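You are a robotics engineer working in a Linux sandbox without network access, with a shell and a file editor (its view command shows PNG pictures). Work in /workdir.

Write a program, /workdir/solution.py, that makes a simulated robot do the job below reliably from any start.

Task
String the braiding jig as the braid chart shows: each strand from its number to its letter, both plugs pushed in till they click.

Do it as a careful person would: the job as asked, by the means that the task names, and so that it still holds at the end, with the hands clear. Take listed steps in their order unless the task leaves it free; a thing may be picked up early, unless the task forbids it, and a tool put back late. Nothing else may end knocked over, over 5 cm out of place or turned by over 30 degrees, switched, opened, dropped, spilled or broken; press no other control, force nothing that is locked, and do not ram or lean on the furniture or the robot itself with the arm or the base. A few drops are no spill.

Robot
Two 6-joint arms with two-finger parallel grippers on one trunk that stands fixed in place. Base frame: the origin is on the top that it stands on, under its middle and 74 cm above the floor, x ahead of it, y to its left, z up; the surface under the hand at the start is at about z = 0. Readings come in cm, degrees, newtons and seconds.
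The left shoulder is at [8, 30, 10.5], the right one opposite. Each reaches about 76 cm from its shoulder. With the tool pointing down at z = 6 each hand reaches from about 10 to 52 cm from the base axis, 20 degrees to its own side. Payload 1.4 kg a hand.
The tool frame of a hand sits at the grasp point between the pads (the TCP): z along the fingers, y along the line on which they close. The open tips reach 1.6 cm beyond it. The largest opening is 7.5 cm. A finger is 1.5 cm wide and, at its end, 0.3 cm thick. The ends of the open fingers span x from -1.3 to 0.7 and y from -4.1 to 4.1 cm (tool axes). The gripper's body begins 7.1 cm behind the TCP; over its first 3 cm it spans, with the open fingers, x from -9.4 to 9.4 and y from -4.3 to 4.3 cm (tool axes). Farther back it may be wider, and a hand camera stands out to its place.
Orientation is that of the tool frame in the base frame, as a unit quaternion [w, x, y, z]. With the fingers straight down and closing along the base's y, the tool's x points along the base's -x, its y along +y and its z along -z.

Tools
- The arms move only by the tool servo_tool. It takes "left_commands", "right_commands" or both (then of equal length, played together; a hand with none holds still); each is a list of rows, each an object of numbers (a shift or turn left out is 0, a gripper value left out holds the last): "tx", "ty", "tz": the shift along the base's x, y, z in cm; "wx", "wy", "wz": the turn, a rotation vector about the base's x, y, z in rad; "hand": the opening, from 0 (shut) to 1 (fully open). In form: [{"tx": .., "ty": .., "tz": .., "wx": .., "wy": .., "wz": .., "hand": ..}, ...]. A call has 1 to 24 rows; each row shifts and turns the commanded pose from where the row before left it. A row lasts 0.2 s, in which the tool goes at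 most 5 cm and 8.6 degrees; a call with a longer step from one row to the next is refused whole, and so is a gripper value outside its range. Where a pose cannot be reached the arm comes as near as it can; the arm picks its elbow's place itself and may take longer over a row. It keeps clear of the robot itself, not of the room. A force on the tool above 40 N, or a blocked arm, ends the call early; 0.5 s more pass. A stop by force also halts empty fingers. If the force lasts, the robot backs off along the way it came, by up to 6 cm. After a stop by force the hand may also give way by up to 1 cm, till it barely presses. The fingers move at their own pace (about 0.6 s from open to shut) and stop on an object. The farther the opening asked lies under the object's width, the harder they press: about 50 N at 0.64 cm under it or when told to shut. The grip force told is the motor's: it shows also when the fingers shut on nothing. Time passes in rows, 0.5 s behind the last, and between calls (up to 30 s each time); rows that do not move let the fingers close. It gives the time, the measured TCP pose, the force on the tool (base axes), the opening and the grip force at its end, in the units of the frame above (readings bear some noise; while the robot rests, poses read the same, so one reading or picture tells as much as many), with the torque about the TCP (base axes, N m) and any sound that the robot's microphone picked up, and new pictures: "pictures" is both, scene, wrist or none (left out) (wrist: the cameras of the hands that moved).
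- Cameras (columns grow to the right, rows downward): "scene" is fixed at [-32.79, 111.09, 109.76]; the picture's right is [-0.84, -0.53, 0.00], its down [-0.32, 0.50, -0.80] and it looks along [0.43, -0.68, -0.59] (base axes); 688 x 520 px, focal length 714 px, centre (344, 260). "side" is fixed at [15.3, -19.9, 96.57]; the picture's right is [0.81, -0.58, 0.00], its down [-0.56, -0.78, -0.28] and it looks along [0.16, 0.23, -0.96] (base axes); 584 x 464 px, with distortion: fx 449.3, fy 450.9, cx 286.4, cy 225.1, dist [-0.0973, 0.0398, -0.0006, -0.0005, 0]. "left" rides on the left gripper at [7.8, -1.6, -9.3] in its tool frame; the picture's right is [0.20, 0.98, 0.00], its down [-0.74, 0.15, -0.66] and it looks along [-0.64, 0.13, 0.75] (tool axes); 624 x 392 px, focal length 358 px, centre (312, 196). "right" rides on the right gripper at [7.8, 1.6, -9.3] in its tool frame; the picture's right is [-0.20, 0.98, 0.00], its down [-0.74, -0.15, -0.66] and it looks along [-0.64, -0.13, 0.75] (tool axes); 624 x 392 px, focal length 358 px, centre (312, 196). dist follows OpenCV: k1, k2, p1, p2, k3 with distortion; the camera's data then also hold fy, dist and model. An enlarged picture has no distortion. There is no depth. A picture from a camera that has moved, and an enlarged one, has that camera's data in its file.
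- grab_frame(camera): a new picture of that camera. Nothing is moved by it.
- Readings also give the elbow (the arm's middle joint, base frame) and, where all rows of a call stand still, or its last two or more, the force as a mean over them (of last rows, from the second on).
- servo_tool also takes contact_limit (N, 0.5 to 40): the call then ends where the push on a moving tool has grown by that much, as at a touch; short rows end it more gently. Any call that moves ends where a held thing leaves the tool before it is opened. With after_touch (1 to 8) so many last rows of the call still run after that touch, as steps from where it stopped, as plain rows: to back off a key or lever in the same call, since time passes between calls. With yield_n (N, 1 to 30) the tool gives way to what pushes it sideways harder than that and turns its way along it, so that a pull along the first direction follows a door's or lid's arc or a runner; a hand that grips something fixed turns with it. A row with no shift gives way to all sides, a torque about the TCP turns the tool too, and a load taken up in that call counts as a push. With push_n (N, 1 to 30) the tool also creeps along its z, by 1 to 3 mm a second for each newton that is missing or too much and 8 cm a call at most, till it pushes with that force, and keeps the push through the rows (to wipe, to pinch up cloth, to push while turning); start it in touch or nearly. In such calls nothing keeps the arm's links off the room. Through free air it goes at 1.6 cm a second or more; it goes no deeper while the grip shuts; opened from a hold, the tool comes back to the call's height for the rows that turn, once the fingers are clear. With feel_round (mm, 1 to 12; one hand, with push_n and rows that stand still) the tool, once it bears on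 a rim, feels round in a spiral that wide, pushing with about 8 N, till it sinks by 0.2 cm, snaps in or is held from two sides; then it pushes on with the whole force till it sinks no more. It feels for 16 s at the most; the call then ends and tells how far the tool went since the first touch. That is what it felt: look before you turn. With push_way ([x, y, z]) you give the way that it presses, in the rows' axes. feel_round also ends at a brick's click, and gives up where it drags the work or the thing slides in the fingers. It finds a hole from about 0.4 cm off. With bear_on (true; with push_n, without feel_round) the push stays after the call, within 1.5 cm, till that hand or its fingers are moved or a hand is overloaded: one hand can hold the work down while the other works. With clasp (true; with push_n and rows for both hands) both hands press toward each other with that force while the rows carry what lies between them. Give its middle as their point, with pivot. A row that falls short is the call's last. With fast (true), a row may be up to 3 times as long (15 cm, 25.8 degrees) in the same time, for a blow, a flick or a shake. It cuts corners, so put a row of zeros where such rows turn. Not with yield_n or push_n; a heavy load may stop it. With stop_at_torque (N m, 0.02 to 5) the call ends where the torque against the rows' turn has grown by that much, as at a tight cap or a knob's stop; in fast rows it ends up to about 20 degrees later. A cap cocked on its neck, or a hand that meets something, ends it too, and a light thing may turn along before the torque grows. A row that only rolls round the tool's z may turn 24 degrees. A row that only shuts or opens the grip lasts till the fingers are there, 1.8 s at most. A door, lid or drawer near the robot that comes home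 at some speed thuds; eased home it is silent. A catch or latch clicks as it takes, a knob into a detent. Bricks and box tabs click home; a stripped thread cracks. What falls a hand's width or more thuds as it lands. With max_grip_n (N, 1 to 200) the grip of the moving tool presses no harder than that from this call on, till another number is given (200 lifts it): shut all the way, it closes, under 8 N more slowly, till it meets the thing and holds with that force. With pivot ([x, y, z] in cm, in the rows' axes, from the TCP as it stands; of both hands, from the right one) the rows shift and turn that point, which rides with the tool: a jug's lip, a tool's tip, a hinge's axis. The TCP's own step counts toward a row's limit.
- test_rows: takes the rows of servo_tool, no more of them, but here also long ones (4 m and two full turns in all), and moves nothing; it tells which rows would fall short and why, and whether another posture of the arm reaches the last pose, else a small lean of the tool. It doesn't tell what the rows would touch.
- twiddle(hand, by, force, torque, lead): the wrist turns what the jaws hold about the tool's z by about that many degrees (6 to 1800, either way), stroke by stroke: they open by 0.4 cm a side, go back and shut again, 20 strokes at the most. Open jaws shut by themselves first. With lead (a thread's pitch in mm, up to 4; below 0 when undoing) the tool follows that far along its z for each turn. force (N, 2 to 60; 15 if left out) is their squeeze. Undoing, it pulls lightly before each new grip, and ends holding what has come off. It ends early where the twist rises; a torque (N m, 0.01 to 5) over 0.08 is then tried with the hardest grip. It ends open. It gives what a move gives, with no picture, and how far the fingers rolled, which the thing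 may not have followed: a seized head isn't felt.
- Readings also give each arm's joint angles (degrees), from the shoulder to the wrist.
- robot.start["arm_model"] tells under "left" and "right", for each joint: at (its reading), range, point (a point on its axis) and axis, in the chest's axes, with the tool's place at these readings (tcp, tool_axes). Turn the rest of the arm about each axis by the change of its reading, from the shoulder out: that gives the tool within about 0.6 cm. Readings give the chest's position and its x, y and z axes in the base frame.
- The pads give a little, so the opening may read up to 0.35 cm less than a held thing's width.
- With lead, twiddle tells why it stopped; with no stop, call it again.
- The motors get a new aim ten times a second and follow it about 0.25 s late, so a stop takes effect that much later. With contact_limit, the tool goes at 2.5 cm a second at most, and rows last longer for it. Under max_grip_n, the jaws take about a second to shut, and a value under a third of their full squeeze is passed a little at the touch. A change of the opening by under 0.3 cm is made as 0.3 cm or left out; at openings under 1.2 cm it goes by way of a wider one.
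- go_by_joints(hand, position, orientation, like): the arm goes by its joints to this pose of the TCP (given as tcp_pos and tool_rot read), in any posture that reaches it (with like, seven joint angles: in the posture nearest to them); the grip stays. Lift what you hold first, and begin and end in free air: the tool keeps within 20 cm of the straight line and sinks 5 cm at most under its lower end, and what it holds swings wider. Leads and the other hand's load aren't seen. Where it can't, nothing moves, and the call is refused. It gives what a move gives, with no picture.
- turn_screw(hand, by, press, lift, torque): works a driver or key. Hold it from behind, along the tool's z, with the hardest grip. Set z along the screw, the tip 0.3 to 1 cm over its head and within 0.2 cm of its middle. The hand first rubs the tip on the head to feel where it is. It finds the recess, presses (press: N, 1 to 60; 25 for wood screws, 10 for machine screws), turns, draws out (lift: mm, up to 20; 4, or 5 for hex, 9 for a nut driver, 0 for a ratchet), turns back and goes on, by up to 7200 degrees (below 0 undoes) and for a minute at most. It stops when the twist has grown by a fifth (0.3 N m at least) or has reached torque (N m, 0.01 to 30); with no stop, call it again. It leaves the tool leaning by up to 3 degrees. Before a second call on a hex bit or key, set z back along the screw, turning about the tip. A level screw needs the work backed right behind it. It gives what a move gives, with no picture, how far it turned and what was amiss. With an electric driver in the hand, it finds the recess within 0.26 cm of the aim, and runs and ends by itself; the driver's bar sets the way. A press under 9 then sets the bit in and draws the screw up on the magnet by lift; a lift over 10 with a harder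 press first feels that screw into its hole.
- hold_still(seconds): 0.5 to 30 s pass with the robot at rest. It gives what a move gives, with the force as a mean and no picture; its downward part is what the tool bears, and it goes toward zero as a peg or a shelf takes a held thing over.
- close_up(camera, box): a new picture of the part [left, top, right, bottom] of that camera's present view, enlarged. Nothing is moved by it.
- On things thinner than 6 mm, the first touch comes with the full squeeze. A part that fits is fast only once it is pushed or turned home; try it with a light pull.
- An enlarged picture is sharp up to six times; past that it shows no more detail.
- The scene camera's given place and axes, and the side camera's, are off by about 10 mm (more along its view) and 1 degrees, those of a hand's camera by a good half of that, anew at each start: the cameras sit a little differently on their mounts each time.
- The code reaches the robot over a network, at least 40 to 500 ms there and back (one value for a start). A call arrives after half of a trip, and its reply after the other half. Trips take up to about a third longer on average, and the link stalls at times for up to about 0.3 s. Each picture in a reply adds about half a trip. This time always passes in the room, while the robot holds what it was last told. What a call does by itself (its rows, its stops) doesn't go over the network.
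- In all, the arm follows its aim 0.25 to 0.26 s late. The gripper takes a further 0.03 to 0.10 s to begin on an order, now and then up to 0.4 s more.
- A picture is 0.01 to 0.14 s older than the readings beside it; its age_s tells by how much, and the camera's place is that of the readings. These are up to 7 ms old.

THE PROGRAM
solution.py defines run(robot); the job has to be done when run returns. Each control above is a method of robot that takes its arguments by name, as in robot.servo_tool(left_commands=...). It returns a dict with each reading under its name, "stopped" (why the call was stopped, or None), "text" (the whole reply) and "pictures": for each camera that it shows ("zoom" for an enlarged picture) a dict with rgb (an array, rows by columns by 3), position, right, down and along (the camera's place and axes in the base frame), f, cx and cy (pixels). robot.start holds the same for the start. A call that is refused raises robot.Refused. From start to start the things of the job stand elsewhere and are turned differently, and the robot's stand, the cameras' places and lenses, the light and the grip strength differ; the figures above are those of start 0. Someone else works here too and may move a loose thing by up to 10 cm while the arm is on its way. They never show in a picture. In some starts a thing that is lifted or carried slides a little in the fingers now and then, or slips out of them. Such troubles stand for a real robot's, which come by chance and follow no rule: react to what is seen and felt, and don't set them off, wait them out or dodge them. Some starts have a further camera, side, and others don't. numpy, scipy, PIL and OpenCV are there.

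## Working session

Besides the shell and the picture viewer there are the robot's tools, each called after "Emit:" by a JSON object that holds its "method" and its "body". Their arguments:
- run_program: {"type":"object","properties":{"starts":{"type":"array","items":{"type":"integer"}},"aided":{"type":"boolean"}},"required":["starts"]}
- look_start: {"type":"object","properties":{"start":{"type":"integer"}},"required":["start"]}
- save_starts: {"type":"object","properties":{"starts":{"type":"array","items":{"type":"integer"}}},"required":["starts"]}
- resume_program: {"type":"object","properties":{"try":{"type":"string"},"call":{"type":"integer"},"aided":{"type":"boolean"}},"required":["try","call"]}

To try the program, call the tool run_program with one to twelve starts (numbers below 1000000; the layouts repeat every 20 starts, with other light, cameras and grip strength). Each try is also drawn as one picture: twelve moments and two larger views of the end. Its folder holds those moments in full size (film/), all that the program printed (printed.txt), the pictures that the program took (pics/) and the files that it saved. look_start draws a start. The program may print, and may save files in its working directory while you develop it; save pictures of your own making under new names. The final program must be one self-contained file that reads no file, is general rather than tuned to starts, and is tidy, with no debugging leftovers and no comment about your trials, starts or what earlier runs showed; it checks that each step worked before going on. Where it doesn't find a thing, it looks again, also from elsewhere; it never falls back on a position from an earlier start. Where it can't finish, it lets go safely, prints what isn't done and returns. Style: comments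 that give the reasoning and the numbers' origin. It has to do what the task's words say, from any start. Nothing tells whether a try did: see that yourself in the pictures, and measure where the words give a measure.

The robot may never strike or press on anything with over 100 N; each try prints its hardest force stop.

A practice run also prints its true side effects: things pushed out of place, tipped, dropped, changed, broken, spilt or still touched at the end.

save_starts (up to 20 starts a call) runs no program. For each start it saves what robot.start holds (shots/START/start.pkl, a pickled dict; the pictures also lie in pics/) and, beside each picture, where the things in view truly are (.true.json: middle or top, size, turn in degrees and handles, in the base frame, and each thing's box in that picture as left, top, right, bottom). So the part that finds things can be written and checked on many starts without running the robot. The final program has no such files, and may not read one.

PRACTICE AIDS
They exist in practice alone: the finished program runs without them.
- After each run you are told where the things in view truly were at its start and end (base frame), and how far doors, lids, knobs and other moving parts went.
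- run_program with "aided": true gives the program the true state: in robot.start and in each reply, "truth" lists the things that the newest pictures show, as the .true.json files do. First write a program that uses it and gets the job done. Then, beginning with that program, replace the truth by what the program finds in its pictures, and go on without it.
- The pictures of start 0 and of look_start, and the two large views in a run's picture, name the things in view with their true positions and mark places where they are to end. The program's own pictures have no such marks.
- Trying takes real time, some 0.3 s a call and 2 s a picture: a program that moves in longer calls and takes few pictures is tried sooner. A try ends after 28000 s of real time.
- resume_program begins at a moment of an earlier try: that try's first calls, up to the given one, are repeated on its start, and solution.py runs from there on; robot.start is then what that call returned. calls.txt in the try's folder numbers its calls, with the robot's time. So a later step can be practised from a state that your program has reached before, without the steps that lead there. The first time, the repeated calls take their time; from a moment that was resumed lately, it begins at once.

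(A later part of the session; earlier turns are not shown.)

```bash
cd /workdir/dev; cat p5_job.py
```

```text
# ---------------------------------------------------------------- the job

# The jig and the strands (cm), measured in pictures.
RAIL_GAP = 22.6            # between the rails' inner faces
RAIL = (8.5, 14.2, 4.8)    # a rail's far corner, from the table under the jig's middle
BOARD = (9.2, 14.4, 1.3)   # the same of the board
CHART_FOOT = 16.5          # behind the jig's middle
WALLS = (35.0, -51.0)      # the table stands in a corner: x and y from the jig's middle
FREE_GROUND = 37.0         # to either side of it; the beads lie from 42 on
TETHER = 25.0              # from a socket to the face of the strand's other plug; the cord is taut at 27.5

GRIP_BACK = 1.55    # the fingers hold a plug this far behind its face, so they stay 0.8 cm off the rail
GRIP_DEPTH = 0.95   # the TCP over a plug's axis when the fingertips touch what it lies on
PLUG_WIDTHS, CORD_WIDTHS = (0.9, 1.4), (0.12, 0.45)   # a gripped plug reads 1.17, a cord 0.3
NARROW = 2.2        # an opening that passes round a plug but keeps clear of its neighbours
PUSHES = (6, 12, 16, 19, 22)        # N. The detent takes about 16; from 25 on the plug slides in the fingers.
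MAST = np.array([1.5, -2.0, 0.0])   # the camera mast on the trunk, at the height of a hanging plug

# Poses (x, y, z, view, pitch, roll; left arm) from which a hand's camera sees its half of the table.
SURVEY = [(24, 28, 13, 90, 0, -10), (26, 21, 16, -25, 20, 0), (22, 20, 13, -45, -10, 0), (30, 18, 15, -95, 10, 20),
          (27, 19, 14, -122, 27, 9), (31, 22, 13, -125, -10, 0), (27, 28, 13, -134, -9, -4)]
# The same from the table under the jig's middle: on the ground before the jig, on the board, on the own rail.
FRONT_VIEW = (-14, 12, 14, -90, 0, 0)
BOARD_VIEW = (-2, 6, 14, -90, 0, 18)
RAIL_VIEW = (-2, 11, 12.5, -90, -8, 15)

# A place to grip a strand, as the pose of a plug lying there. slack: how far the real plug is from
# it (0: this is the plug, else its cord). beside: the other strands that lie in the fingers' way.
Hold = namedtuple("Hold", "plug slack beside")
Sighting = namedtuple("Sighting", "plug distance holds")
Load = namedtuple("Load", "colour grasp taken_from")


def finger_points():
    """Points on both fingers at the narrow opening (tool frame).

    As one hand's camera shows the other hand, a finger is a wedge: straight on the camera's side,
    flaring by 48 degrees on the other, and 0.28 cm thicker with each cm from its tip.
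    """
    up, across, outer, side = np.meshgrid(np.arange(0, 8.7, 0.35), np.linspace(0, 1, 14), (0, 1), (-1, 1))
    x = 0.7 + 0.05 * up - across * (1.4 + 1.15 * up)
    return np.stack([x, side * (NARROW / 2 + outer * (0.3 + 0.28 * up)), 1.6 - up], -1).reshape(-1, 3)


FINGERS = finger_points()


class Grasp(namedtuple("Grasp", "arm upright pitch roll slack")):
    """A way to grip. Upright: the pin points to the camera's side, as plugging in needs it."""

    PLUG_LEANS = ((0, 0), (0, 10), (0, -10), (0, 18), (0, -18), (-12, 0), (-12, 10), (-12, -10), (15, 0), (30, 0))
    CORD_LEANS = ((0, 0), (-12, 0), (15, 0))   # no roll: both fingertips have to be on the ground

    def pose(self, plug, height=0.0):
        way = plug.axis if self.upright else -plug.axis
        dip = np.clip(np.degrees(np.arcsin(-way[2])), -10, 10)   # a plug may lie with one end on the board
        R = tool(azimuth(-way), self.pitch + dip, self.roll)
        return plug.at(-GRIP_BACK) - (GRIP_DEPTH + height) * R[:, 2], R

    def viewpoint(self, plug):
        """Over the place and so far back that the camera has both it and the whole plug in the picture."""
        p, R = self.pose(plug, 8)
        p = p + (2 + self.slack * self.upright) * R[:, 0]
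        return p, self.arm.leaning(p, R)


class Job(Body):
    def __init__(self, robot):
        super().__init__(robot)
        self.rails = {}        # arm: the rail on its side, as its own camera places it
        self.chart = {}        # colour: {arm: socket}
        self.seated = set()    # (colour, arm)
        self.seen = {}         # colour: sightings of its loose plugs
        self.tried = []        # (colour, place, grasp): what came to nothing is not simply repeated
        self.holding = None    # a Load, while a strand is in the fingers
        self.trouble = None    # the latest setback

    # ---- finding the jig and reading the chart

    def middle(self):
        """The table under the jig's middle."""
        return np.mean([rail.origin - [0, rail.side * RAIL_GAP / 2, 0] for rail in self.rails.values()], 0) * [1, 1, 0]

    def look_around(self):
        """Both hands look over their halves of the table, pose by pose."""
        for arm in self.arms:
            self.rise(arm)
            if abs(arm.p[1]) < 16:
                self.park(arm)
        for pose in SURVEY:
            self.follow({arm: arm.swing(*arm.mirrored(*pose)) for arm in self.arms}, hand=1.0, look=True)
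            yield from self.arms

    def look_from(self, arm, pose, origin):
        self.park(self.other(arm))
        self.rise(arm)
        p, R = arm.mirrored(*pose)
        p = np.maximum(p + origin, [CLEAR_X - 5, -np.inf, 0])
        self.swing(arm, p, arm.leaning(p, R), hand=1.0, look=True)
        return self.view(arm)

    def find_jig(self, views):
        def look_for_rail(arm, view, middle, slack):
            rail = find_rail(view, Rail(arm.side, middle + [0, arm.side * RAIL_GAP / 2, SOCKET_Z]), slack)
            if rail is not None:
                self.rails[arm] = rail
            return rail is not None

        ahead = np.array([34.0, 0.0, 0.0])   # amid the ground that both hands reach
        self.rails = {}
        for arm in self.arms:
            any(look_for_rail(arm, view, ahead, 8) for owner, view in views if owner is arm)
        for shift, arm in itertools.product(([0, 0, 0], [4, 5, 0], [4, -5, 0], [-5, 4, 0], [-5, -4, 0]), self.arms):
            if not self.rails:
                look_for_rail(arm, self.look_from(arm, RAIL_VIEW, ahead + shift), ahead + shift, 6)
        if not self.rails:
            raise Setback("the jig was not found")
        # Each hand looks at its rail from the posture in which it plugs in, so that its errors cancel.
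        for arm in self.arms:
            middle = self.middle()
            if not any(look_for_rail(arm, self.look_from(arm, RAIL_VIEW, middle + shift), middle, 4)
                       for shift in ([0, 0, 0], [0, 3 * arm.side, 0], [-3, 0, 0], [3, -2 * arm.side, 0])):
                raise Setback(f"the rail on the {arm.name} was not found")
            note("rail", arm.name, self.rails[arm].origin)  #DBG

    def read_chart(self):
        middle = self.middle()
        for pitch, arm in itertools.product((43, 52, 34), self.arms[::-1]):
            places = read_chart(self.look_from(arm, (-6, 15, 24, -20, pitch, 0), middle), middle + CHART_CENTRE)
            note("chart", places)  #DBG
            if places:
                self.chart = {colour: dict(zip(self.arms, places[colour])) for colour in COLOURS}
                return
        raise Setback("the chart could not be read")

    # ---- finding the strands

    def socket(self, colour, arm):
        return self.rails[arm].socket(self.chart[colour][arm])

    def plugged_by(self, colour):
        return [arm for arm in self.arms if (colour, arm) in self.seated]

    def floor(self, view):
        """A function from pixels to the points where a plug's axis would lie there, on the table or the board."""
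        middle = self.middle()

        def points_at(pixels):
            points, raised = view.on_plane(pixels, PLUG_RADIUS), view.on_plane(pixels, PLUG_RADIUS + BOARD[2])
            on_board = np.all(np.abs(raised - middle)[:, :2] < BOARD[:2], axis=1)
            points[on_board] = raised[on_board]
            # Not on the chart's coloured lines, nor among the beads, nor so far off that a degree is a cm.
            sight, normal = points - view.pos, np.cross([0, 1, 0], CHART_UP)
            share = (middle + [CHART_FOOT, 0, 0] - view.pos) @ normal / (sight @ normal)
            on_chart = (share > 0) & (share < 0.95) & (np.abs(view.pos[1] + share * sight[:, 1] - middle[1]) < 19)
            points[on_chart | (np.abs(points[:, 1] - middle[1]) > FREE_GROUND + 4) | (np.linalg.norm(sight, axis=1) > 42)] = np.nan
            return points

        return points_at

    def sightings(self, view, colour):
        """The loose plugs of a colour that a picture shows, each with the places to grip it or its cord."""
        def is_seated(plug, arm):
            off_sight = np.cross(self.socket(colour, arm) - view.pos, unit(plug.face - view.pos))
            return np.linalg.norm(off_sight) < 6 and plug.axis @ self.rails[arm].inward > 0.5

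        def hold(plug, slack):
            return Hold(plug, slack, colours_beside(view, plug) - {colour})

        found, floor = [], self.floor(view)
        for plug in find_plugs(view, colour, floor):
            if any(is_seated(plug, arm) for arm in self.plugged_by(colour)):
                continue
            holds, points, cord = [hold(plug, 0)], strand_pixels(view, colour, floor)[1], (plug.at(-GRIP_BACK - 2.5), plug.axis)
            for slack in (4, 5.5, 7, 8.5, 10):   # follow the cord from the plug's rear
                cord = cord and cord_at(points, cord[0] - 1.5 * cord[1], cord[1])
                if cord:
                    holds.append(hold(Plug(cord[0] + GRIP_BACK * cord[1], cord[1]), slack))
            found.append(Sighting(plug, np.linalg.norm(plug.face - view.pos), holds))
        return found

    def distinct(self, colour):
        """The nearest sighting of each loose plug."""
        kept = []
        for seen in sorted(self.seen[colour], key=lambda seen: seen.distance):
            if all(np.linalg.norm(seen.plug.at(-1.5) - nearer.plug.at(-1.5)) > 6 for nearer in kept):
                kept.append(seen)
        return kept[:2 - len(self.plugged_by(colour))]

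    def search(self, colour):
        """Pictures in which a strand may show, the likeliest first."""
        arms = sorted(self.arms, key=lambda arm: (colour, arm) in self.seated)
        near = [FRONT_VIEW, BOARD_VIEW]
        farther = [RAIL_VIEW, (-2, 20, 13, -20, 10, 0), (2, 0, 13, -30, 15, 0), (-20, 4, 14, -120, 10, 0)]
        first, last = (near, farther) if self.plugged_by(colour) else ([], near + farther)
        for pose, arm in itertools.product(first, arms):
            yield self.look_from(arm, pose, self.middle())
        for arm in self.look_around():
            yield self.view(arm)
        for pose, arm in itertools.product(last, arms):
            yield self.look_from(arm, pose, self.middle())

    # ---- choosing a grip

    def clearance(self, grasp, plug):
        """How far the fingers stay from the jig, the seated plugs and the chart (cm; below 0 they meet)."""
        def from_box(points, low, high):
            return np.maximum(low - points, points - high).max(1).min()

        p, R = grasp.pose(plug)
        middle = self.middle()
        points = FINGERS @ R.T + p - middle
        folded = np.column_stack([np.abs(points[:, :2]), points[:, 2]])
        gaps = [from_box(folded, np.array([-99, RAIL_GAP / 2, -99]), np.array(RAIL)),
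                from_box(points - np.outer(points[:, 2], [CHART_UP[0] / CHART_UP[2], 0, 0]),
                         np.array([CHART_FOOT, -24, -99]), np.array([99, 24, 99]))]
        if np.any(np.abs(plug.at(-GRIP_BACK) - middle)[:2] > BOARD[:2]):
            # The board is so low that a fingertip which just meets its edge slides down it.
            gaps.append(from_box(folded, np.full(3, -99), np.array(BOARD)) + 0.8)
        for colour, arm in self.seated:
            centre = self.socket(colour, arm) - 1.5 * self.rails[arm].inward - middle
            gaps.append(from_box(points, centre - [PLUG_RADIUS, 1.5, 99], centre + [PLUG_RADIUS, 1.5, PLUG_RADIUS]))
        return min(gaps)

    def plugs_in_at_once(self, colour, grasp):
        # Leant towards the pin, the fingers would meet the rail before the plug is home.
        return grasp.upright and not grasp.slack and grasp.pitch <= 0 and (colour, grasp.arm) not in self.seated

    def cost(self, colour, grasp, hold):
        """About 25 for an easy grip; 100 more if the strand then has to be laid down again first."""
        place, gap = hold.plug.face, self.clearance(grasp, hold.plug)
        before = [tried for what, where, tried in self.tried if what == colour and np.linalg.norm(where - place) < 3]
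        alike = [tried for tried in before if (tried.arm, tried.upright, not tried.slack) == (grasp.arm, grasp.upright, not grasp.slack)]
        return (np.linalg.norm(place - grasp.arm.points[0]) / 2 + abs(grasp.pitch) / 2 + abs(grasp.roll) / 2
                + (2 * self.chart[colour][grasp.arm] if self.plugs_in_at_once(colour, grasp) else 100)
                + (20 + 2 * grasp.slack if grasp.slack else 0)
                + 150 * max(0.6 - gap, 0) + 10 * max(1.5 - gap, 0) + 110 * bool(hold.beside)
                + 50 * len(alike) + 30 * before.count(grasp))

    def feasible(self, grasp, plug):
        """Whether the arm gets there with its joints inside their limits and clear of the walls and of itself."""
        arm, poses = grasp.arm, [grasp.viewpoint(plug), grasp.pose(plug, 3.5), grasp.pose(plug)]
        for q, margin in (arm.solve(*pose) for pose in poses):
            joints = arm.forward(q)[2] - self.middle()   # the links are up to 6.5 cm thick round their joints
            if margin < 3 or joints[:, 0].max() > WALLS[0] - 8 or joints[:, 1].min() < WALLS[1] + 8:
                return False
        nearer = 1.5 * unit((arm.points[0] - plug.face) * [1, 1, 0])   # than seen, or than commanded
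        return self.reaches(arm, poses + [(p + nearer, R) for p, R in poses[::-1]])

    def places_before_jig(self, colour, grasp):
        """Places for the free plug of a strand that is seated at one end: at its cord's length, pointing away."""
        other = self.plugged_by(colour)[0]
        anchor = self.socket(colour, other) * [1, 1, 0]
        for turn, aim in itertools.product((0, 25, -25, 50, -50, 80, -80), ((-17, -5), (-15, -8), (-17, 0))):
            way = unit(self.middle() + [aim[0], aim[1] * other.side, 0] - anchor)
            yield Plug(anchor + (TETHER - grasp.slack) * way + PLUG_RADIUS * UP, heading(azimuth(way) + turn))

    def places_before_arm(self, colour, grasp):
        """Places for a loose strand: straight out from the arm's base, from 18 cm (clear of the arm) to 45 cm."""
        base = grasp.arm.points[0] * [1, 1, 0] + PLUG_RADIUS * UP
        others = [hold.plug.face for other in COLOURS if other != colour for seen in self.distinct(other) for hold in seen.holds]

        def room(bearing):
            return min([6.0, *(np.linalg.norm(base + 19.5 * heading(bearing) - point) for point in others)])

        for way in map(heading, sorted((0, 8, -8, 16, -16), key=lambda bearing: -room(bearing))):
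            if abs((base + 45 * way - self.middle())[1]) < FREE_GROUND:
< truncated lines 270-353 >
        """Close in, looking again at each height, and grip. Returns the plug's pose in the hand."""
        arm = grasp.arm
        self.tried.append((colour, plug.face, grasp))
        self.seen[colour] = []
        plug = (self.close_in_on_cord if grasp.slack else self.close_in_on_plug)(colour, grasp, plug)
        # The thin cord is caught only with the fingertips on the ground, so there the touch ends the way.
        # The joints' friction can pass for a touch: hence a second go where the hand is still high.
        for _ in range(2):
            touched = self.lower(arm, *grasp.pose(plug, -1.0 if grasp.slack else -0.2), hand=NARROW / OPENING)
            held = arm.in_hand(plug)
            note("touch", bool(touched), held.face, held.axis, held.at(-GRIP_BACK), arm.force)  #DBG
            if held.at(-GRIP_BACK)[2] < (0.3 if grasp.slack else 1.25):
                break
        if held.at(-GRIP_BACK)[2] > 1.8:   # the fingertips end 1.6 cm beyond the TCP
            raise Setback(f"something is in the fingers' way to the {colour} strand")
        self.servo({arm: [row(hand=0.0)]})
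        note("width", arm.width)  #DBG
        least, most = CORD_WIDTHS if grasp.slack else PLUG_WIDTHS
        if not least < arm.width < most:
            raise Setback(f"the fingers did not close on the {colour} strand alone")
        held = Plug(held.face * [1, 0, 1], held.axis * [1, 0, 1])
        if self.plugs_in_at_once(colour, grasp):
            held = self.measure_held(colour, arm, held)
        self.holding = Load(colour, grasp, plug)
        for seen in itertools.chain(*self.seen.values()):
            for hold in seen.holds:
                hold.beside.discard(colour)
        self.lift()
        return held

    def measure_held(self, colour, arm, held):
        """The plug's pose in the hand, from an enlarged picture of its front: it may have slid."""
        plug, share = fit_plug(self.enlarged(arm, held.face, 2.4), colour, arm.in_room(held), loose=0.7, length=0.8)
        held = arm.in_hand(plug)
        jut = held.face[0] / held.axis[0]   # of the face, from the fingers' middle
        note("held", round(share, 2), held.face, held.axis, round(jut, 2), round(held.at(-jut)[2], 2))  #DBG
        if share < SEEN or abs(held.face[1]) > 0.4 or not -0.25 < held.axis[2] < 0.5 or not 1.0 < jut < 2.6 or held.at(-jut)[2] > 1.6:
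            raise Setback(f"the {colour} plug sits badly in the fingers")
        return held

    def check_grip(self):
        colour, grasp, _ = self.holding
        if grasp.arm.width < CORD_WIDTHS[0]:
            self.holding = None
            raise Setback(f"the {colour} strand slipped out of the fingers")
        if grasp.arm.width < PLUG_WIDTHS[0] and not grasp.slack:
            self.holding = self.holding._replace(grasp=grasp._replace(slack=3))
            raise Setback(f"the {colour} plug slid out of the fingers, which now hold its cord")

    def lift(self):
        """Rise with a strand; if its other end is seated, a little towards that, so that the cord stays slack."""
        colour, arm = self.holding.colour, self.holding.grasp.arm
        anchors = [self.socket(colour, other) for other in self.plugged_by(colour)]
        self.rise(arm, drift=3 * unit((anchors[0] - arm.p) * [1, 1, 0]) - 2 * UP if anchors else np.zeros(3))
        self.check_grip()

    def carry(self, arm, path, **options):
        self.follow({arm: path}, **options)
        self.check_grip()

    def hoist(self, arm, bearing, radius):
        """Lift a whole strand off the table, that far from the arm's base."""
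        p = arm.points[0] * [1, 1, 0] + radius * heading(bearing) + 29 * UP
        self.carry(arm, arm.swing(p, arm.leaning(p, tool(bearing))), step=2.0)

    def hoist_here(self, arm):
        outward = (arm.p - arm.points[0])[:2]
        self.hoist(arm, azimuth(outward), np.clip(np.linalg.norm(outward), 20, 30))

    def lay_tail(self, colour, arm, held):
        """Lift the whole strand and set its free end down before the jig, where the other hand can take it."""
        self.hoist_here(arm)
        # The stiff cord hangs its free plug 9 cm beyond the hand and 23 cm below it. Landed a little too
        # far from the socket, the plug is then drawn straight, and stops short of the board.
        socket = self.socket(colour, arm) * [1, 1, 0]
        for angle in range(158 - 8 * self.chart[colour][arm], 90, -4):
            way = heading(-arm.side * angle)
            if np.linalg.norm(socket + 28 * way - MAST) > 9:
                break
        level = tool(-arm.side * min(angle, 142), np.degrees(np.arcsin(-held.axis[2])))
        p = socket + 19 * way + 31 * UP
        self.carry(arm, arm.swing(p, arm.leaning(p, level)), step=1.5)
        p = p - 11 * UP
        self.carry(arm, arm.line(p, arm.leaning(p, level)), step=1.5)

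    def lay_down(self):
        """Lay the held strand on free ground, or else back where it lay."""
        colour, grasp, taken_from = self.holding
        arm, loose, plug = grasp.arm, not self.plugged_by(colour), self.place_for(colour, grasp) or taken_from
        note("NB lay", colour, plug.face - self.middle(), round(azimuth(plug.axis)))  #DBG
        if loose:   # the free end lands first and the strand is drawn out from it
            self.hoist_here(arm)
            self.hoist(arm, azimuth(plug.face - arm.points[0]), 30 if grasp.upright else 21)
        p, R = grasp.pose(plug, 7)
        self.carry(arm, arm.swing(p, arm.leaning(p, R)), step=1.5)
        self.carry(arm, arm.line(*grasp.pose(plug, 2)), step=1.0)
        self.lower(arm, *grasp.pose(plug, -0.5))
        self.release(arm)
        near = Plug(plug.at(grasp.slack), plug.axis)
        if loose and not grasp.upright:
            near = Plug(near.at(-27), -near.axis)
        self.seen[colour] = [Sighting(near, 30.0, [Hold(near, 0, set())])]

    def release(self, arm):
        self.servo({arm: [row(hand=(NARROW + 0.4) / OPENING)]})
        self.holding = None
        self.rise(arm)

    # ---- plugging in

    def aimed(self, colour, arm, held, roll):
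        """The pose that puts the pin's tip at the mouth of its socket, along the socket's axis."""
        inward = self.rails[arm].inward
        R = tool(azimuth(-inward), np.degrees(np.arcsin(-held.axis[2])), arm.side * roll)
        R = rot(np.cross(R @ held.axis, inward)) @ R
        return self.socket(colour, arm) - R @ held.at(PIN_LENGTH), R

    def roll_for(self, colour, arm, held):
        """The hand leans back, off the chart, and as much more as its wrist needs to reach and to push."""
        for roll in (15, 20, 25, 30):
            p, R = self.aimed(colour, arm, held, roll)
            q = arm.solve(p, R)[0]
            pushing = q + wind_up(arm.jacobian(q, R @ held.face), PUSHES[-1] * self.rails[arm].inward)
            if min(arm.margin(pushing), arm.solve(p + 4.5 * UP, R)[1]) > 5:
                break
        return roll

    def track_rail(self, arm, slack):
        rail = find_rail(self.view(arm), self.rails[arm], slack)
        note("rail", None if rail is None else (DEBUG["marks"], rail.origin, np.degrees(rotvec(rail.R))))  #DBG
        self.rails[arm] = rail or self.rails[arm]

    def press(self, arm, held, travel, forces):
        """Move the plug by `travel` cm along its socket, with each of the forces in turn. True at its click.

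        The joints are soft springs: a plain shift of the command would tilt the hand by a degree for
        each newton and jam the pin. So each joint is wound up by just its share of the force.
        """
        way, start, R = self.rails[arm].inward, arm.in_room(held), arm.R
        J = arm.jacobian(arm.q, start.face - arm.p)
        advance = np.linalg.solve(J, np.r_[travel * way, 0, 0, 0])
        command, rest = arm.q + arm.lead, arm.q + advance + JOINT_LAG * np.sign(advance)
        for force in forces:
            rest = rest + np.linalg.solve(J, np.r_[0, 0, 0, rotvec(R @ arm.R.T)])   # undo any tilt, about the plug
            aim = np.clip(rest + wind_up(J, force * way), *(arm.limits + [0.03, -0.03]).T)
            reply = self.servo({arm: rows_along(arm.joint_path(command, aim), 5) + [row()] * 2})
            command, clicked = aim, "snap" in reply.get("heard", "")
            note("  push", force, arm.in_room(held).face - start.face, np.degrees(rotvec(arm.R @ R.T)), reply.get(arm.name + "_mean force"), reply.get("heard"))  #DBG
            if reply["stopped"] or "out of reach" in reply["text"]:   # the robot has unwound the command itself
                return clicked
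            if clicked or travel < 0 and (arm.in_room(held).face - start.face) @ way < 0.8 * travel:
                break
        reply = self.servo({arm: rows_along(arm.joint_path(command, arm.q), 6)})   # unwind, or the hand would spring
        arm.lead = np.zeros(6)
        return clicked or "snap" in reply.get("heard", "")

    def plug_in(self, colour, arm, held):
        def go(gap, offset, **options):
            p, R = self.aimed(colour, arm, held, roll)
            self.carry(arm, arm.line(p - gap * self.rails[arm].inward + offset, R), **options)

        roll = self.roll_for(colour, arm, held)
        # First over the rail, and nearer its middle: from there the camera sees most of the marks.
        go(-1.0, [-1 - SOCKET_X[self.chart[colour][arm]] / 2, 0, 4.5], step=1.5, look=True)
        self.track_rail(arm, 1.8)
        go(2.0, [0, 0, 2.5], step=1.0)
        # A socket catches a pin from 0.4 cm off. Heights are the least sure, so later tries vary them.
        for height in (0, 0, 0.25, -0.25):
            go(1.8, [0, 0, height], step=0.7)
            held = self.measure_held(colour, arm, held)
            go(0.8, [0, 0, height], step=0.4, look=True)
            self.track_rail(arm, 0.8)
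            go(0.1, [0, 0, height], step=0.3)
            note(" gap", 0.1, self.rails[arm].R.T @ (arm.in_room(held).at(PIN_LENGTH) - self.socket(colour, arm)))  #DBG
            if self.press(arm, held, 1.0, PUSHES):
                self.seated.add((colour, arm))
                self.release(arm)
                return
            self.press(arm, held, -2.0, (-1, -4, -8))
            go(2.4, [0, 0, 0], step=0.7)
        raise Setback(f"the {colour} plug did not click")

    def inspect(self, arm):
        """Look along a rail; a plug that does not show in its socket from any side counts as loose again."""
        missing = {colour for colour in COLOURS if (colour, arm) in self.seated}
        for shift in ([0, 0, 0], [-3, -2 * arm.side, 0], [3, -2 * arm.side, 0]):
            if missing:
                view = self.look_from(arm, RAIL_VIEW, self.middle() + shift)
                self.track_rail(arm, 1.8)
                for colour in missing:  #DBG
                    plug, share = fit_plug(view, colour, Plug(self.socket(colour, arm), self.rails[arm].inward), loose=0.3, slant=0.1)  #DBG
                    note("inspect", colour, round(share, 2), self.rails[arm].R.T @ (plug.face - self.socket(colour, arm)), round(coverage(view, colour, Plug(self.socket(colour, arm), self.rails[arm].inward), 0.5)[0].max(), 2))  #DBG
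                plugs = {colour: Plug(self.socket(colour, arm), self.rails[arm].inward) for colour in missing}
                missing = {colour for colour in missing if coverage(view, colour, plugs[colour], 0.5)[0].max() < 0.45}
        self.seated -= {(colour, arm) for colour in missing}

    # ---- the whole

    def advance(self, colour):
        """Take a loose plug of a strand and plug it in, or else lay the strand where that can be done."""
        grasp, plug = self.approach(colour)
        held = self.grip(colour, grasp, plug)
        if not self.plugs_in_at_once(colour, grasp):
            self.lay_down()
            return
        if not self.plugged_by(colour):
            self.lay_tail(colour, grasp.arm, held)
        self.plug_in(colour, grasp.arm, held)

    def attempt(self, step, *arguments):
        """Do a step. After a setback: lay down what is still held, open the fingers and get them clear."""
        try:
            return step(*arguments)
        except (Setback, self.robot.Refused) as why:
            note("SETBACK", why)  #DBG
            self.trouble = why
        with suppress(Setback, self.robot.Refused):
            if self.holding:
                self.lift()
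                self.lay_down()
        for arm in self.arms:
            with suppress(Setback, self.robot.Refused):
                if arm.width < NARROW:
                    self.release(arm)
                self.rise(arm)
        self.holding = None
        return None

    def prepare(self):
        """Find the jig and the strands and read the chart. Returns the order of the strands."""
        pictures = [(arm, self.pictures[arm]) for arm in self.look_around()]
        views = [(arm, self.view(arm, picture)) for arm, picture in pictures]
        self.find_jig(views)
        self.read_chart()
        self.seen = {colour: [seen for _, view in views for seen in self.sightings(view, colour)] for colour in COLOURS}
        # From a near socket a free end only just clears the opposite rail, and it slides into that rail's
        # corner if other cords lift it. So those strands come first, but each after any that lies on it.
        pairs, order = crossings([view for _, view in views]), []
        for colour in sorted(COLOURS, key=lambda colour: -min(self.chart[colour].values())):
            order += [upper for upper, lower in pairs if lower == colour] + [colour]
        return list(dict.fromkeys(order))

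    def string(self, order, turns):
        while True:
            # A strand takes two or three turns. One that has had six waits till the others are out of its way.
            left = [colour for colour in order if len(self.plugged_by(colour)) < 2 and turns[colour] < 12]
            if not left:
                return
            colour = min(left, key=lambda colour: turns[colour] // 6)
            turns[colour] += 1
            self.attempt(self.advance, colour)

    def run(self):
        order = self.attempt(self.prepare) or self.attempt(self.prepare) or []
        note("order", order)  #DBG
        turns = dict.fromkeys(order, 0)
        for _ in range(3):
            self.string(order, turns)
            count = len(self.seated)
            for arm in self.arms:
                self.attempt(self.inspect, arm)
            if len(self.seated) == count:
                break
        for arm in self.arms:
            self.attempt(self.park, arm)
        missing = [f"{colour} at its {end}" for colour in COLOURS for arm, end in zip(self.arms, ("number", "letter"))
                   if (colour, arm) not in self.seated]
        print(f"Not plugged in: {', '.join(missing)}. Last trouble: {self.trouble}." if missing
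              else "All eight plugs have clicked into the sockets that the chart shows.")
        print("seated", len(self.seated), turns)  #DBG


def run(robot):
    robot = Logged(robot)  #DBG
    Job(robot).run()
```

```bash
cd /workdir/dev; sed -n 262,358p p5_job.py
```

```text
        base = grasp.arm.points[0] * [1, 1, 0] + PLUG_RADIUS * UP
        others = [hold.plug.face for other in COLOURS if other != colour for seen in self.distinct(other) for hold in seen.holds]

        def room(bearing):
            return min([6.0, *(np.linalg.norm(base + 19.5 * heading(bearing) - point) for point in others)])

        for way in map(heading, sorted((0, 8, -8, 16, -16), key=lambda bearing: -room(bearing))):
            if abs((base + 45 * way - self.middle())[1]) < FREE_GROUND:
                yield Plug(base + (18 + grasp.slack) * way, -way) if grasp.upright else Plug(base + (45 - grasp.slack) * way, way)

    def place_for(self, colour, grasp):
        """Where a strand held in that way can be laid so that a plug can then be taken upright, or None."""
        places = (self.places_before_jig if self.plugged_by(colour) else self.places_before_arm)(colour, grasp)
        return next((plug for plug in places if self.clearance(grasp, plug) > 1 and self.feasible(grasp, plug)), None)

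    def best_grip(self, colour, limit):
        """The cheapest feasible (grasp, hold) under a limit of cost, or None."""
        choices = [(Grasp(arm, upright, pitch, roll, hold.slack), hold)
                   for seen in self.distinct(colour) for hold in seen.holds
                   for pitch, roll in (Grasp.CORD_LEANS if hold.slack else Grasp.PLUG_LEANS)
                   for arm, upright in itertools.product(self.arms, (True, False))]
        for cost, (grasp, hold) in sorted(((self.cost(colour, *choice), choice) for choice in choices), key=lambda pair: pair[0]):
            if (cost < limit and self.clearance(grasp, hold.plug) > -0.4 and self.feasible(grasp, hold.plug)
                    and (self.plugs_in_at_once(colour, grasp) or self.place_for(colour, grasp))):
                note("==", colour, round(cost), grasp.arm.name, *grasp[1:], hold.plug.face - self.middle(), round(azimuth(hold.plug.axis)), round(self.clearance(grasp, hold.plug), 1), hold.beside or "")  #DBG
                return grasp, hold
        return None

    def choose(self, colour):
        """Where to grip a strand, and how. A roundabout way is taken only once all of its loose ends are seen."""
        for view in itertools.chain([None], self.search(colour)):
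            if view is not None:
                self.seen[colour] += self.sightings(view, colour)
            whole = len(self.distinct(colour)) + len(self.plugged_by(colour)) >= 2
            choice = self.best_grip(colour, np.inf if whole else 120)
            if choice:
                return choice
        choice = self.best_grip(colour, np.inf)
        if choice is None:
            self.seen[colour] = []
            raise Setback(f"the {colour} strand was not found within reach")
        return choice

    def approach(self, colour):
        """Bring a hand over the best grip, and look from there, till the choice stands."""
        fresh, (grasp, hold) = [], self.choose(colour)
        for _ in range(5):
            arm = grasp.arm
            self.travel(arm, *grasp.viewpoint(hold.plug), hand=1.0, look=True)
            fresh = self.sightings(self.view(arm), colour)
            note("look", [(seen.plug.face - hold.plug.at(hold.slack), round(azimuth(seen.plug.axis) - azimuth(hold.plug.axis))) for seen in fresh])  #DBG
            if any(np.linalg.norm(seen.plug.face - hold.plug.at(hold.slack)) < 7 for seen in fresh):
                self.seen[colour] = fresh + [seen for seen in self.seen[colour] if np.linalg.norm(seen.plug.face - hold.plug.face) > 14]
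            else:   # the strand has been moved, so nothing known of it holds
                note("NB gone", colour)  #DBG
                self.seen[colour] = fresh
                self.tried.append((colour, hold.plug.face, grasp))
            grasp, hold = self.choose(colour)
            p, R = grasp.viewpoint(hold.plug)
            if (grasp.arm is arm and any(hold is other for seen in fresh for other in seen.holds)
                    and np.linalg.norm(p - arm.p) < 7 and np.linalg.norm(rotvec(R @ arm.R.T)) < 0.45):
                return grasp, hold.plug
        raise Setback(f"the {colour} plug is never where it was seen")

    # ---- gripping, carrying and laying down

    def close_in_on_plug(self, colour, grasp, plug):
        arm, lying = grasp.arm, plug.at(-1.5)[2]
        for height in (3.2, 1.8):
            self.line(arm, *grasp.pose(plug, height), step=1.5, hand=(NARROW + height / 2) / OPENING)
            view = self.enlarged(arm, arm.in_hand(plug).at(-1), 5)
            plug, share = fit_plug(view, colour, centred(view, colour, plug), loose=0.7)
            note("hover", height, round(share, 2), arm.in_hand(plug).face, arm.in_hand(plug).axis, plug.face)  #DBG
            if share < SEEN:
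                raise Setback(f"the {colour} plug is no longer under the hand")
            # A plug with a side hidden seems thinner and so farther off; the arm's own error is under 1 cm.
            sight, rise = plug.at(-1.5) - view.pos, plug.at(-1.5)[2] - lying
            plug = Plug(plug.face - sight / sight[2] * (rise - np.clip(rise, -1, 1)), plug.axis)
        return plug

    def close_in_on_cord(self, colour, grasp, plug):
        for height in (3.5, 1.8):
            view = self.view(grasp.arm)
            cord = cord_at(strand_pixels(view, colour, self.floor(view))[1], plug.at(-GRIP_BACK), plug.axis)
            note("cord", cord)  #DBG
            if cord is None:
                raise Setback(f"the {colour} cord is no longer under the hand")
            plug = Plug(cord[0] + GRIP_BACK * cord[1], cord[1])
            self.line(grasp.arm, *grasp.pose(plug, height), step=1.5, hand=(NARROW + height / 2) / OPENING, look=height > 2)
        return plug

    def grip(self, colour, grasp, plug):
        """Close in, looking again at each height, and grip. Returns the plug's pose in the hand."""
        arm = grasp.arm
        self.tried.append((colour, plug.face, grasp))
        self.seen[colour] = []
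        plug = (self.close_in_on_cord if grasp.slack else self.close_in_on_plug)(colour, grasp, plug)
```

```bash
cd /workdir/dev; cat p1_geom.py p2_arm.py p4_body.py x_dev.py
```

```text
import itertools
from collections import namedtuple
from contextlib import suppress

import cv2
import numpy as np
from scipy import ndimage
from scipy.optimize import least_squares
from scipy.spatial.transform import Rotation

UP = np.array([0.0, 0.0, 1.0])


# ---------------------------------------------------------------- geometry

def rot(v):
    """Rotation matrix of a rotation vector (rad)."""
    return cv2.Rodrigues(np.asarray(v, float))[0]


def rotvec(R):
    return Rotation.from_matrix(R).as_rotvec()


def unit(v):
    return v / np.linalg.norm(v)


def heading(deg):
    """Level unit vector at that angle from the base's x."""
    return np.array([np.cos(np.radians(deg)), np.sin(np.radians(deg)), 0.0])


def azimuth(v):
    return np.degrees(np.arctan2(v[1], v[0]))


def tool(view, pitch=0.0, roll=0.0):
    """Tool orientation, fingers about down, its camera looking towards azimuth `view`.

    pitch > 0 swings the fingertips the way the camera looks, roll > 0 to the left of that.
    A plug is held along the tool's x, so roll only turns it about its own axis.
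    """
    view, pitch, roll = np.radians([view, pitch, roll])
    return rot([0, 0, view]) @ rot([roll, 0, 0]) @ rot([0, -pitch, 0]) @ np.diag([-1.0, 1.0, -1.0])


class View:
    """A picture with its pinhole camera; R holds the right, down and along axes as columns."""

    def __init__(self, pic):
        self.rgb = pic["rgb"]
        self.pos = np.array(pic["position"], float)
        self.R = Rotation.from_matrix(np.column_stack([pic["right"], pic["down"], pic["along"]])).as_matrix()
        self.f = pic["f"]
        self.centre = np.array([pic["cx"], pic["cy"]]) - 0.5   # array indices name a pixel's middle

    def project(self, points):
        p = (np.asarray(points) - self.pos) @ self.R
        return self.centre + self.f * p[..., :2] / np.maximum(p[..., 2:], 1e-3)

    def rays(self, pixels):
        d = (np.asarray(pixels, float) - self.centre) / self.f
        return np.concatenate([d, np.ones_like(d[..., :1])], -1) @ self.R.T

    def on_plane(self, pixels, z):
        d = self.rays(pixels)
        return self.pos + d * ((z - self.pos[2]) / np.minimum(d[..., 2:], -1e-3))

    def inside(self, pixels, border=0):
        return np.all((pixels >= border) & (pixels <= np.array(self.rgb.shape[1::-1]) - 1 - border), -1)

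    def sample(self, image, points):
        """The image's values where a grid of points shows (0 outside the picture)."""
        p = self.project(points).astype(np.float32)
        return cv2.remap(image, p[..., 0], p[..., 1], cv2.INTER_LINEAR)


# ---------------------------------------------------------------- the arms

# Both from the readings of slow moves and pushes: how far friction keeps each joint behind its
# command, and how stiffly the motors hold it (N m a rad).
JOINT_LAG = np.radians([0.3, 0.8, 0.55, 0.5, 0.45, 0.5])
JOINT_STIFFNESS = np.array([80.0, 80.0, 80.0, 10.0, 10.0, 10.0])


class Arm:
    """One arm: its kinematics and its latest readings."""

    def __init__(self, start, name):
        self.name = name
        self.side = 1 if name == "left" else -1
        model = start["arm_model"][name]
        chest, axes = np.array(start["chest position"]), np.array(start["chest axes"]).T
        self.real = [i for i, (lo, hi) in enumerate(model["range"]) if hi > lo]   # one entry is a dummy
        self.home = np.radians(model["at"])[self.real]
        self.limits = np.radians(model["range"])[self.real]
        self.points = np.array(model["point"])[self.real] @ axes.T + chest
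        self.axes = np.array([unit(axes @ model["axis"][i]) for i in self.real])
        self.tcp = axes @ model["tcp"] + chest
        self.tool_axes = Rotation.from_matrix(axes @ np.array(model["tool_axes"]).T).as_matrix()
        self.lead = np.zeros(6)   # by how much the command runs ahead of each joint
        self.read(start)

    def read(self, reply):
        if self.name + "_tcp_pos" in reply:
            w, x, y, z = reply[self.name + "_tool_rot"]
            self.p = np.array(reply[self.name + "_tcp_pos"], float)
            self.R = Rotation.from_quat([x, y, z, w]).as_matrix()
            self.q = np.radians(reply[self.name + "_joint angles"])[self.real]
            self.width = reply[self.name + "_gripper_width"]
            self.force = np.array(reply[self.name + "_ft_force"])

    def in_hand(self, plug):
        return plug.moved(self.R.T, -self.R.T @ self.p)

    def in_room(self, plug):
        return plug.moved(self.R, self.p)

    def mirrored(self, x, y, z, view, pitch, roll):
        """A pose written for the left arm, as it is for this one."""
        return np.array([x, self.side * y, z], float), tool(self.side * view, pitch, self.side * roll)

    def forward(self, q):
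        """TCP, tool orientation, and each joint's point and axis at the angles q."""
        R, t, points, axes = np.eye(3), np.zeros(3), [], []
        for point, axis, turn in zip(self.points, self.axes, q - self.home):
            points.append(R @ point + t)
            axes.append(R @ axis)
            step = rot(axis * turn)
            t = t + R @ (point - step @ point)
            R = R @ step
        return R @ self.tcp + t, R @ self.tool_axes, np.array(points), np.array(axes)

    def jacobian(self, q, offset=np.zeros(3)):
        """Shift (cm) of the TCP plus offset, and turn of the tool, for a rad of each joint."""
        p, _, points, axes = self.forward(q)
        return np.vstack([np.cross(axes, p + offset - points).T, axes.T])

    def margin(self, q):
        """The least distance of a joint from its limit (degrees)."""
        return np.degrees(np.minimum(q - self.limits[:, 0], self.limits[:, 1] - q).min())

    def solve(self, p, R):
        """Joint angles for a pose and their margin (below 0: out of reach)."""
        # Seed: the start posture, swung towards the target and rolled to its view.
        q = self.home.copy()
        bearing = azimuth(p - self.points[0])
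        q[0] = np.radians(bearing) * np.sign(self.axes[0][2])
        q[5] = np.radians((azimuth(np.cross(R[:, 1], UP)) - bearing + 180) % 360 - 180) * np.sign(self.axes[5][2])
        for _ in range(30):
            p0, R0, points, axes = self.forward(q)
            error = np.r_[p - p0, 20 * cv2.Rodrigues(R @ R0.T)[0].ravel()]   # 20 cm: about the hand's length
            if np.abs(error).max() < 0.02:
                return q, self.margin(q)
            J = np.vstack([np.cross(axes, p0 - points).T, 20 * axes.T])
            step = np.linalg.solve(J.T @ J + np.eye(6), J.T @ error)
            q = q + step * min(1.0, 0.5 / np.abs(step).max())
        return q, -90.0

    def leaning(self, p, R):
        """R, leant outward as little as needed to reach p: high up or far out the wrist cannot point down."""
        across = np.cross(unit((p - self.points[0]) * [1, 1, 0]), UP)
        choices = [rot(across * np.radians(lean)) @ R for lean in range(0, 80, 5)]
        return next((choice for choice in choices if self.solve(p, choice)[1] > 4), R)

    def take_up(self, path):
        """The row that takes up the joints' lag for a path, so that the tool ends where the path does."""
        (p0, R0), (p1, R1) = path(0.9), path(1.0)
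        J = self.jacobian(self.solve(p1, R1)[0])
        turns = np.linalg.solve(J, 10 * np.r_[p1 - p0, rotvec(R1 @ R0.T)])
        lead = np.where(np.abs(turns) > 0.002, JOINT_LAG * np.sign(turns), self.lead)
        change = J @ lead - self.jacobian(self.q) @ self.lead
        self.lead = lead
        return row(change[:3], change[3:])

    def line(self, p, R):
        """Straight path from the present pose, as a function of 0..1."""
        p0, R0, turn = self.p, self.R, rotvec(R @ self.R.T)
        return lambda s: (p0 + s * (p - p0), rot(s * turn) @ R0)

    def joint_path(self, q0, q1):
        return lambda s: self.forward(q0 + s * (q1 - q0))[:2]

    def swing(self, p, R):
        """Path that is straight in the joints, so it stays inside their limits all the way."""
        path = self.joint_path(self.q, self.solve(p, R)[0])
        slip = self.p - path(0)[0]   # the model and the readings differ by a few mm
        return lambda s: (path(s)[0] + (1 - s) * slip, path(s)[1])


def wind_up(J, force):
    """How far each joint's command must lie beyond the joint for that force (N) at the Jacobian's point."""
    return J[:3].T @ force / 100 / JOINT_STIFFNESS


def row(shift=(0, 0, 0), turn=(0, 0, 0), **more):
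    return dict(zip(("tx", "ty", "tz", "wx", "wy", "wz"), map(float, [*shift, *turn])), **more)


def rows_through(poses):
    return [row(p1 - p0, rotvec(R1 @ R0.T)) for (p0, R0), (p1, R1) in zip(poses, poses[1:])]


def rows_along(path, count):
    return rows_through([path(s) for s in np.linspace(0, 1, count + 1)])


def rows_needed(path, step):
    """Rows for a path at `step` cm a row; a row's turn stays under the servo's 8.6 degrees."""
    rows = np.array([list(r.values()) for r in rows_along(path, 12)])
    shift, turn = np.linalg.norm(rows[:, :3], axis=1).max(), np.linalg.norm(rows[:, 3:], axis=1).max()
    return max(1, int(np.ceil(12 * max(shift / step, turn / min(0.135, 0.07 * step)))))



# ---------------------------------------------------------------- moving and looking

class Setback(Exception):
    """A step did not work. The job then lets go, looks afresh and tries again."""


TRAVEL_Z = 12.5   # the fingertips then pass 6 cm over the rails
CLEAR_X = 21.0    # from here on the hand can turn freely: 15 cm before the arms' bases
OPENING = 7.5
PARKED = (27, 30, 14, 0, 10, 0)   # out of the other hand's way, with the hand's long side along the wall


class Body:
    """The robot's two arms and their cameras."""

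    def __init__(self, robot):
        self.robot = robot
        self.arms = [Arm(robot.start, "left"), Arm(robot.start, "right")]
        self.shifts = {arm: [] for arm in self.arms}   # measurements of each camera's true place
        self.pictures, self.taken_at = {}, {}
        self.keep_pictures(robot.start)

    def other(self, arm):
        return self.arms[arm is self.arms[0]]

    def keep_pictures(self, reply):
        for arm in self.arms:
            if arm.name in reply.get("pictures", {}):
                self.pictures[arm], self.taken_at[arm] = reply["pictures"][arm.name], (arm.p, arm.R)
                shift = camera_shift(View(self.pictures[arm]), arm) if arm.width > 7 else None
                if shift is not None:
                    self.shifts[arm].append(shift)

    def view(self, arm, picture=None):
        """The hand's latest picture (or the one given), with the camera put in its true place."""
        view = View(picture or self.pictures[arm])
        if self.shifts[arm]:
            view.pos += view.R @ np.median(self.shifts[arm], axis=0)
        return view

    def enlarged(self, arm, point, half):
        """An enlarged picture of `half` cm either side of a point (tool frame)."""
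        view, (p, R) = self.view(arm), self.taken_at[arm]
        size = np.array(view.rgb.shape[1::-1])
        reach = min(half * view.f / np.linalg.norm(p + R @ point - view.pos) / size[0], 0.5) * size
        middle = np.clip(view.project(p + R @ point), reach, size - reach)
        box = [int(edge) for edge in np.r_[middle - reach, middle + reach]]
        return self.view(arm, self.robot.close_up(camera=arm.name, box=box)["pictures"]["zoom"])

    def servo(self, rows, look=False, **options):
        """Play rows ({arm: list}), 24 to a call."""
        count = len(next(iter(rows.values())))
        for first in range(0, count, 24):
            pictures = {"pictures": "wrist"} if look and first + 24 >= count else {}
            reply = self.robot.servo_tool(**{arm.name + "_commands": r[first:first + 24] for arm, r in rows.items()},
                                          **options, **pictures)
            for arm in self.arms:
                arm.read(reply)
            self.keep_pictures(reply)
            if reply["stopped"] or "out of reach" in reply["text"]:   # the command is set back to the tool
                for arm in rows:
                    arm.lead = np.zeros(6)
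                break
        return reply

    def follow(self, paths, step=3.0, hand=None, look=False):
        """Go along paths ({arm: path}) through free air, `step` cm a row."""
        count = max(rows_needed(path, step) for path in paths.values())
        grip = {} if hand is None else {"hand": hand}
        rows = {arm: [{**arm.take_up(path), **grip}, *rows_along(path, count), row()] for arm, path in paths.items()}
        reply = self.servo(rows, look)
        for arm, path in paths.items():
            note("  ", arm.name[0], "to", path(1.0)[0], "err", arm.p - path(1.0)[0], np.degrees(rotvec(arm.R @ path(1.0)[1].T)), level=2)  #DBG
            if reply["stopped"] or np.linalg.norm(arm.p - path(1.0)[0]) > 3:
                raise Setback(f"the {arm.name} hand did not get there: {reply['stopped'] or 'out of reach'}")

    def line(self, arm, p, R, **options):
        self.follow({arm: arm.line(p, R)}, **options)

    def swing(self, arm, p, R, **options):
        self.follow({arm: arm.swing(p, R)}, **options)

    def lower(self, arm, p, R, **grip):
        """Down to a pose in steps of about 2 mm, or till the fingertips touch."""
        path = arm.line(p, R)
        steps = int(np.clip(np.linalg.norm(p - arm.p) / 0.25, 2, 23))
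        return self.servo({arm: [{**arm.take_up(path), **grip}, *rows_along(path, steps)]}, contact_limit=6)["stopped"]

    @staticmethod
    def over(arm, p, R):
        """The pose for travel over a place."""
        p = np.maximum(p, [CLEAR_X, -np.inf, TRAVEL_Z])
        return p, arm.leaning(p, R)

    def rise(self, arm, drift=np.zeros(3)):
        """Up to the height for travel: the first part along the fingers, which may stand round something."""
        if arm.p[2] < TRAVEL_Z - 4:
            p = arm.p - 3.5 * arm.R[:, 2]
            self.line(arm, p, arm.leaning(p, arm.R), step=1.2)
        p, R = self.over(arm, arm.p, arm.R)
        if np.linalg.norm(p - arm.p) > 2:
            self.line(arm, p + drift, R, step=2.0)

    def travel(self, arm, p, R, **options):
        """To a pose over the table; to one close to the robot's body from the front."""
        self.park(self.other(arm))
        if np.linalg.norm(p - arm.p) > 6 or np.linalg.norm(rotvec(R @ arm.R.T)) > 0.6:
            self.rise(arm)
            if p[0] < CLEAR_X - 2:
                self.swing(arm, *self.over(arm, p, R), step=options.get("step", 3.0))
        self.swing(arm, p, R, **options)

    def reaches(self, arm, poses):
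        """The robot's own word (it knows its body best) on whether a hand can go there once the other is parked."""
        def rows_to(arm, poses):
            path = arm.joint_path(*[arm.solve(*self.over(arm, *pose))[0] for pose in ((arm.p, arm.R), poses[0])])
            return rows_through([(arm.p, arm.R), *map(path, np.linspace(0, 1, 5)), *poses])

        other = self.other(arm)
        first, then = rows_to(other, [other.mirrored(*PARKED)]), rows_to(arm, poses)
        text = self.robot.test_rows(**{other.name + "_commands": first + [row()] * len(then),
                                       arm.name + "_commands": [row()] * len(first) + then})["text"]
        note("test", text[:110])  #DBG
        return "short" not in text

    def park(self, arm):
        p, R = arm.mirrored(*PARKED)
        if np.linalg.norm(arm.p - p) > 2:
            self.rise(arm)
            self.swing(arm, p, R, hand=1.0)


import pickle, traceback
np.set_printoptions(precision=2, suppress=True, linewidth=200, legacy='1.25')
NOTES = []; VERBOSE = 0; LOG = []
def note(*a, level=1):
    s = ' '.join(str(x) for x in a).replace('array', '')
    NOTES.append(f'[{len(LOG)}] ' + s)
    if level <= VERBOSE: print(s)
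class Logged:
    def __init__(s, robot):
        s.robot = robot; s.start = robot.start; s.Refused = robot.Refused; LOG.append(('start', 'start', {}, robot.start))
    def __getattr__(s, name):
        def f(**k):
            o = getattr(s.robot, name)(**k); LOG.append(('', name, k, o))
            ex = [l for l in o['text'].split('\n') if not l.startswith(('left_', 'right_', 'chest', 'clock', 'left joints', 'right joints', 'heard: snap', 'stopped in row')) and 'stops so far' not in l and 'hardest press' not in l and name == 'servo_tool']
            if ex: note('   >>', ex)
            return o
        return f
def snap(job, tag):
    if not SNAP: return
    o = job.robot.grab_frame(camera='scene')
    note('snap', tag, [a.p for a in job.arms], [(t['name'][0], t['centre'], round(t['yaw']), round(t['tilt'])) for t in o.get('truth', []) if 'cord plug' in t['name']])
SNAP = False
_run = run
def run(robot):
    try: _run(robot)
    except Exception: print(traceback.format_exc()[-700:])
    finally:
        pickle.dump(LOG, open('log.pkl', 'wb')); open('notes.txt', 'w').write('\n'.join(NOTES) + '\n')
```

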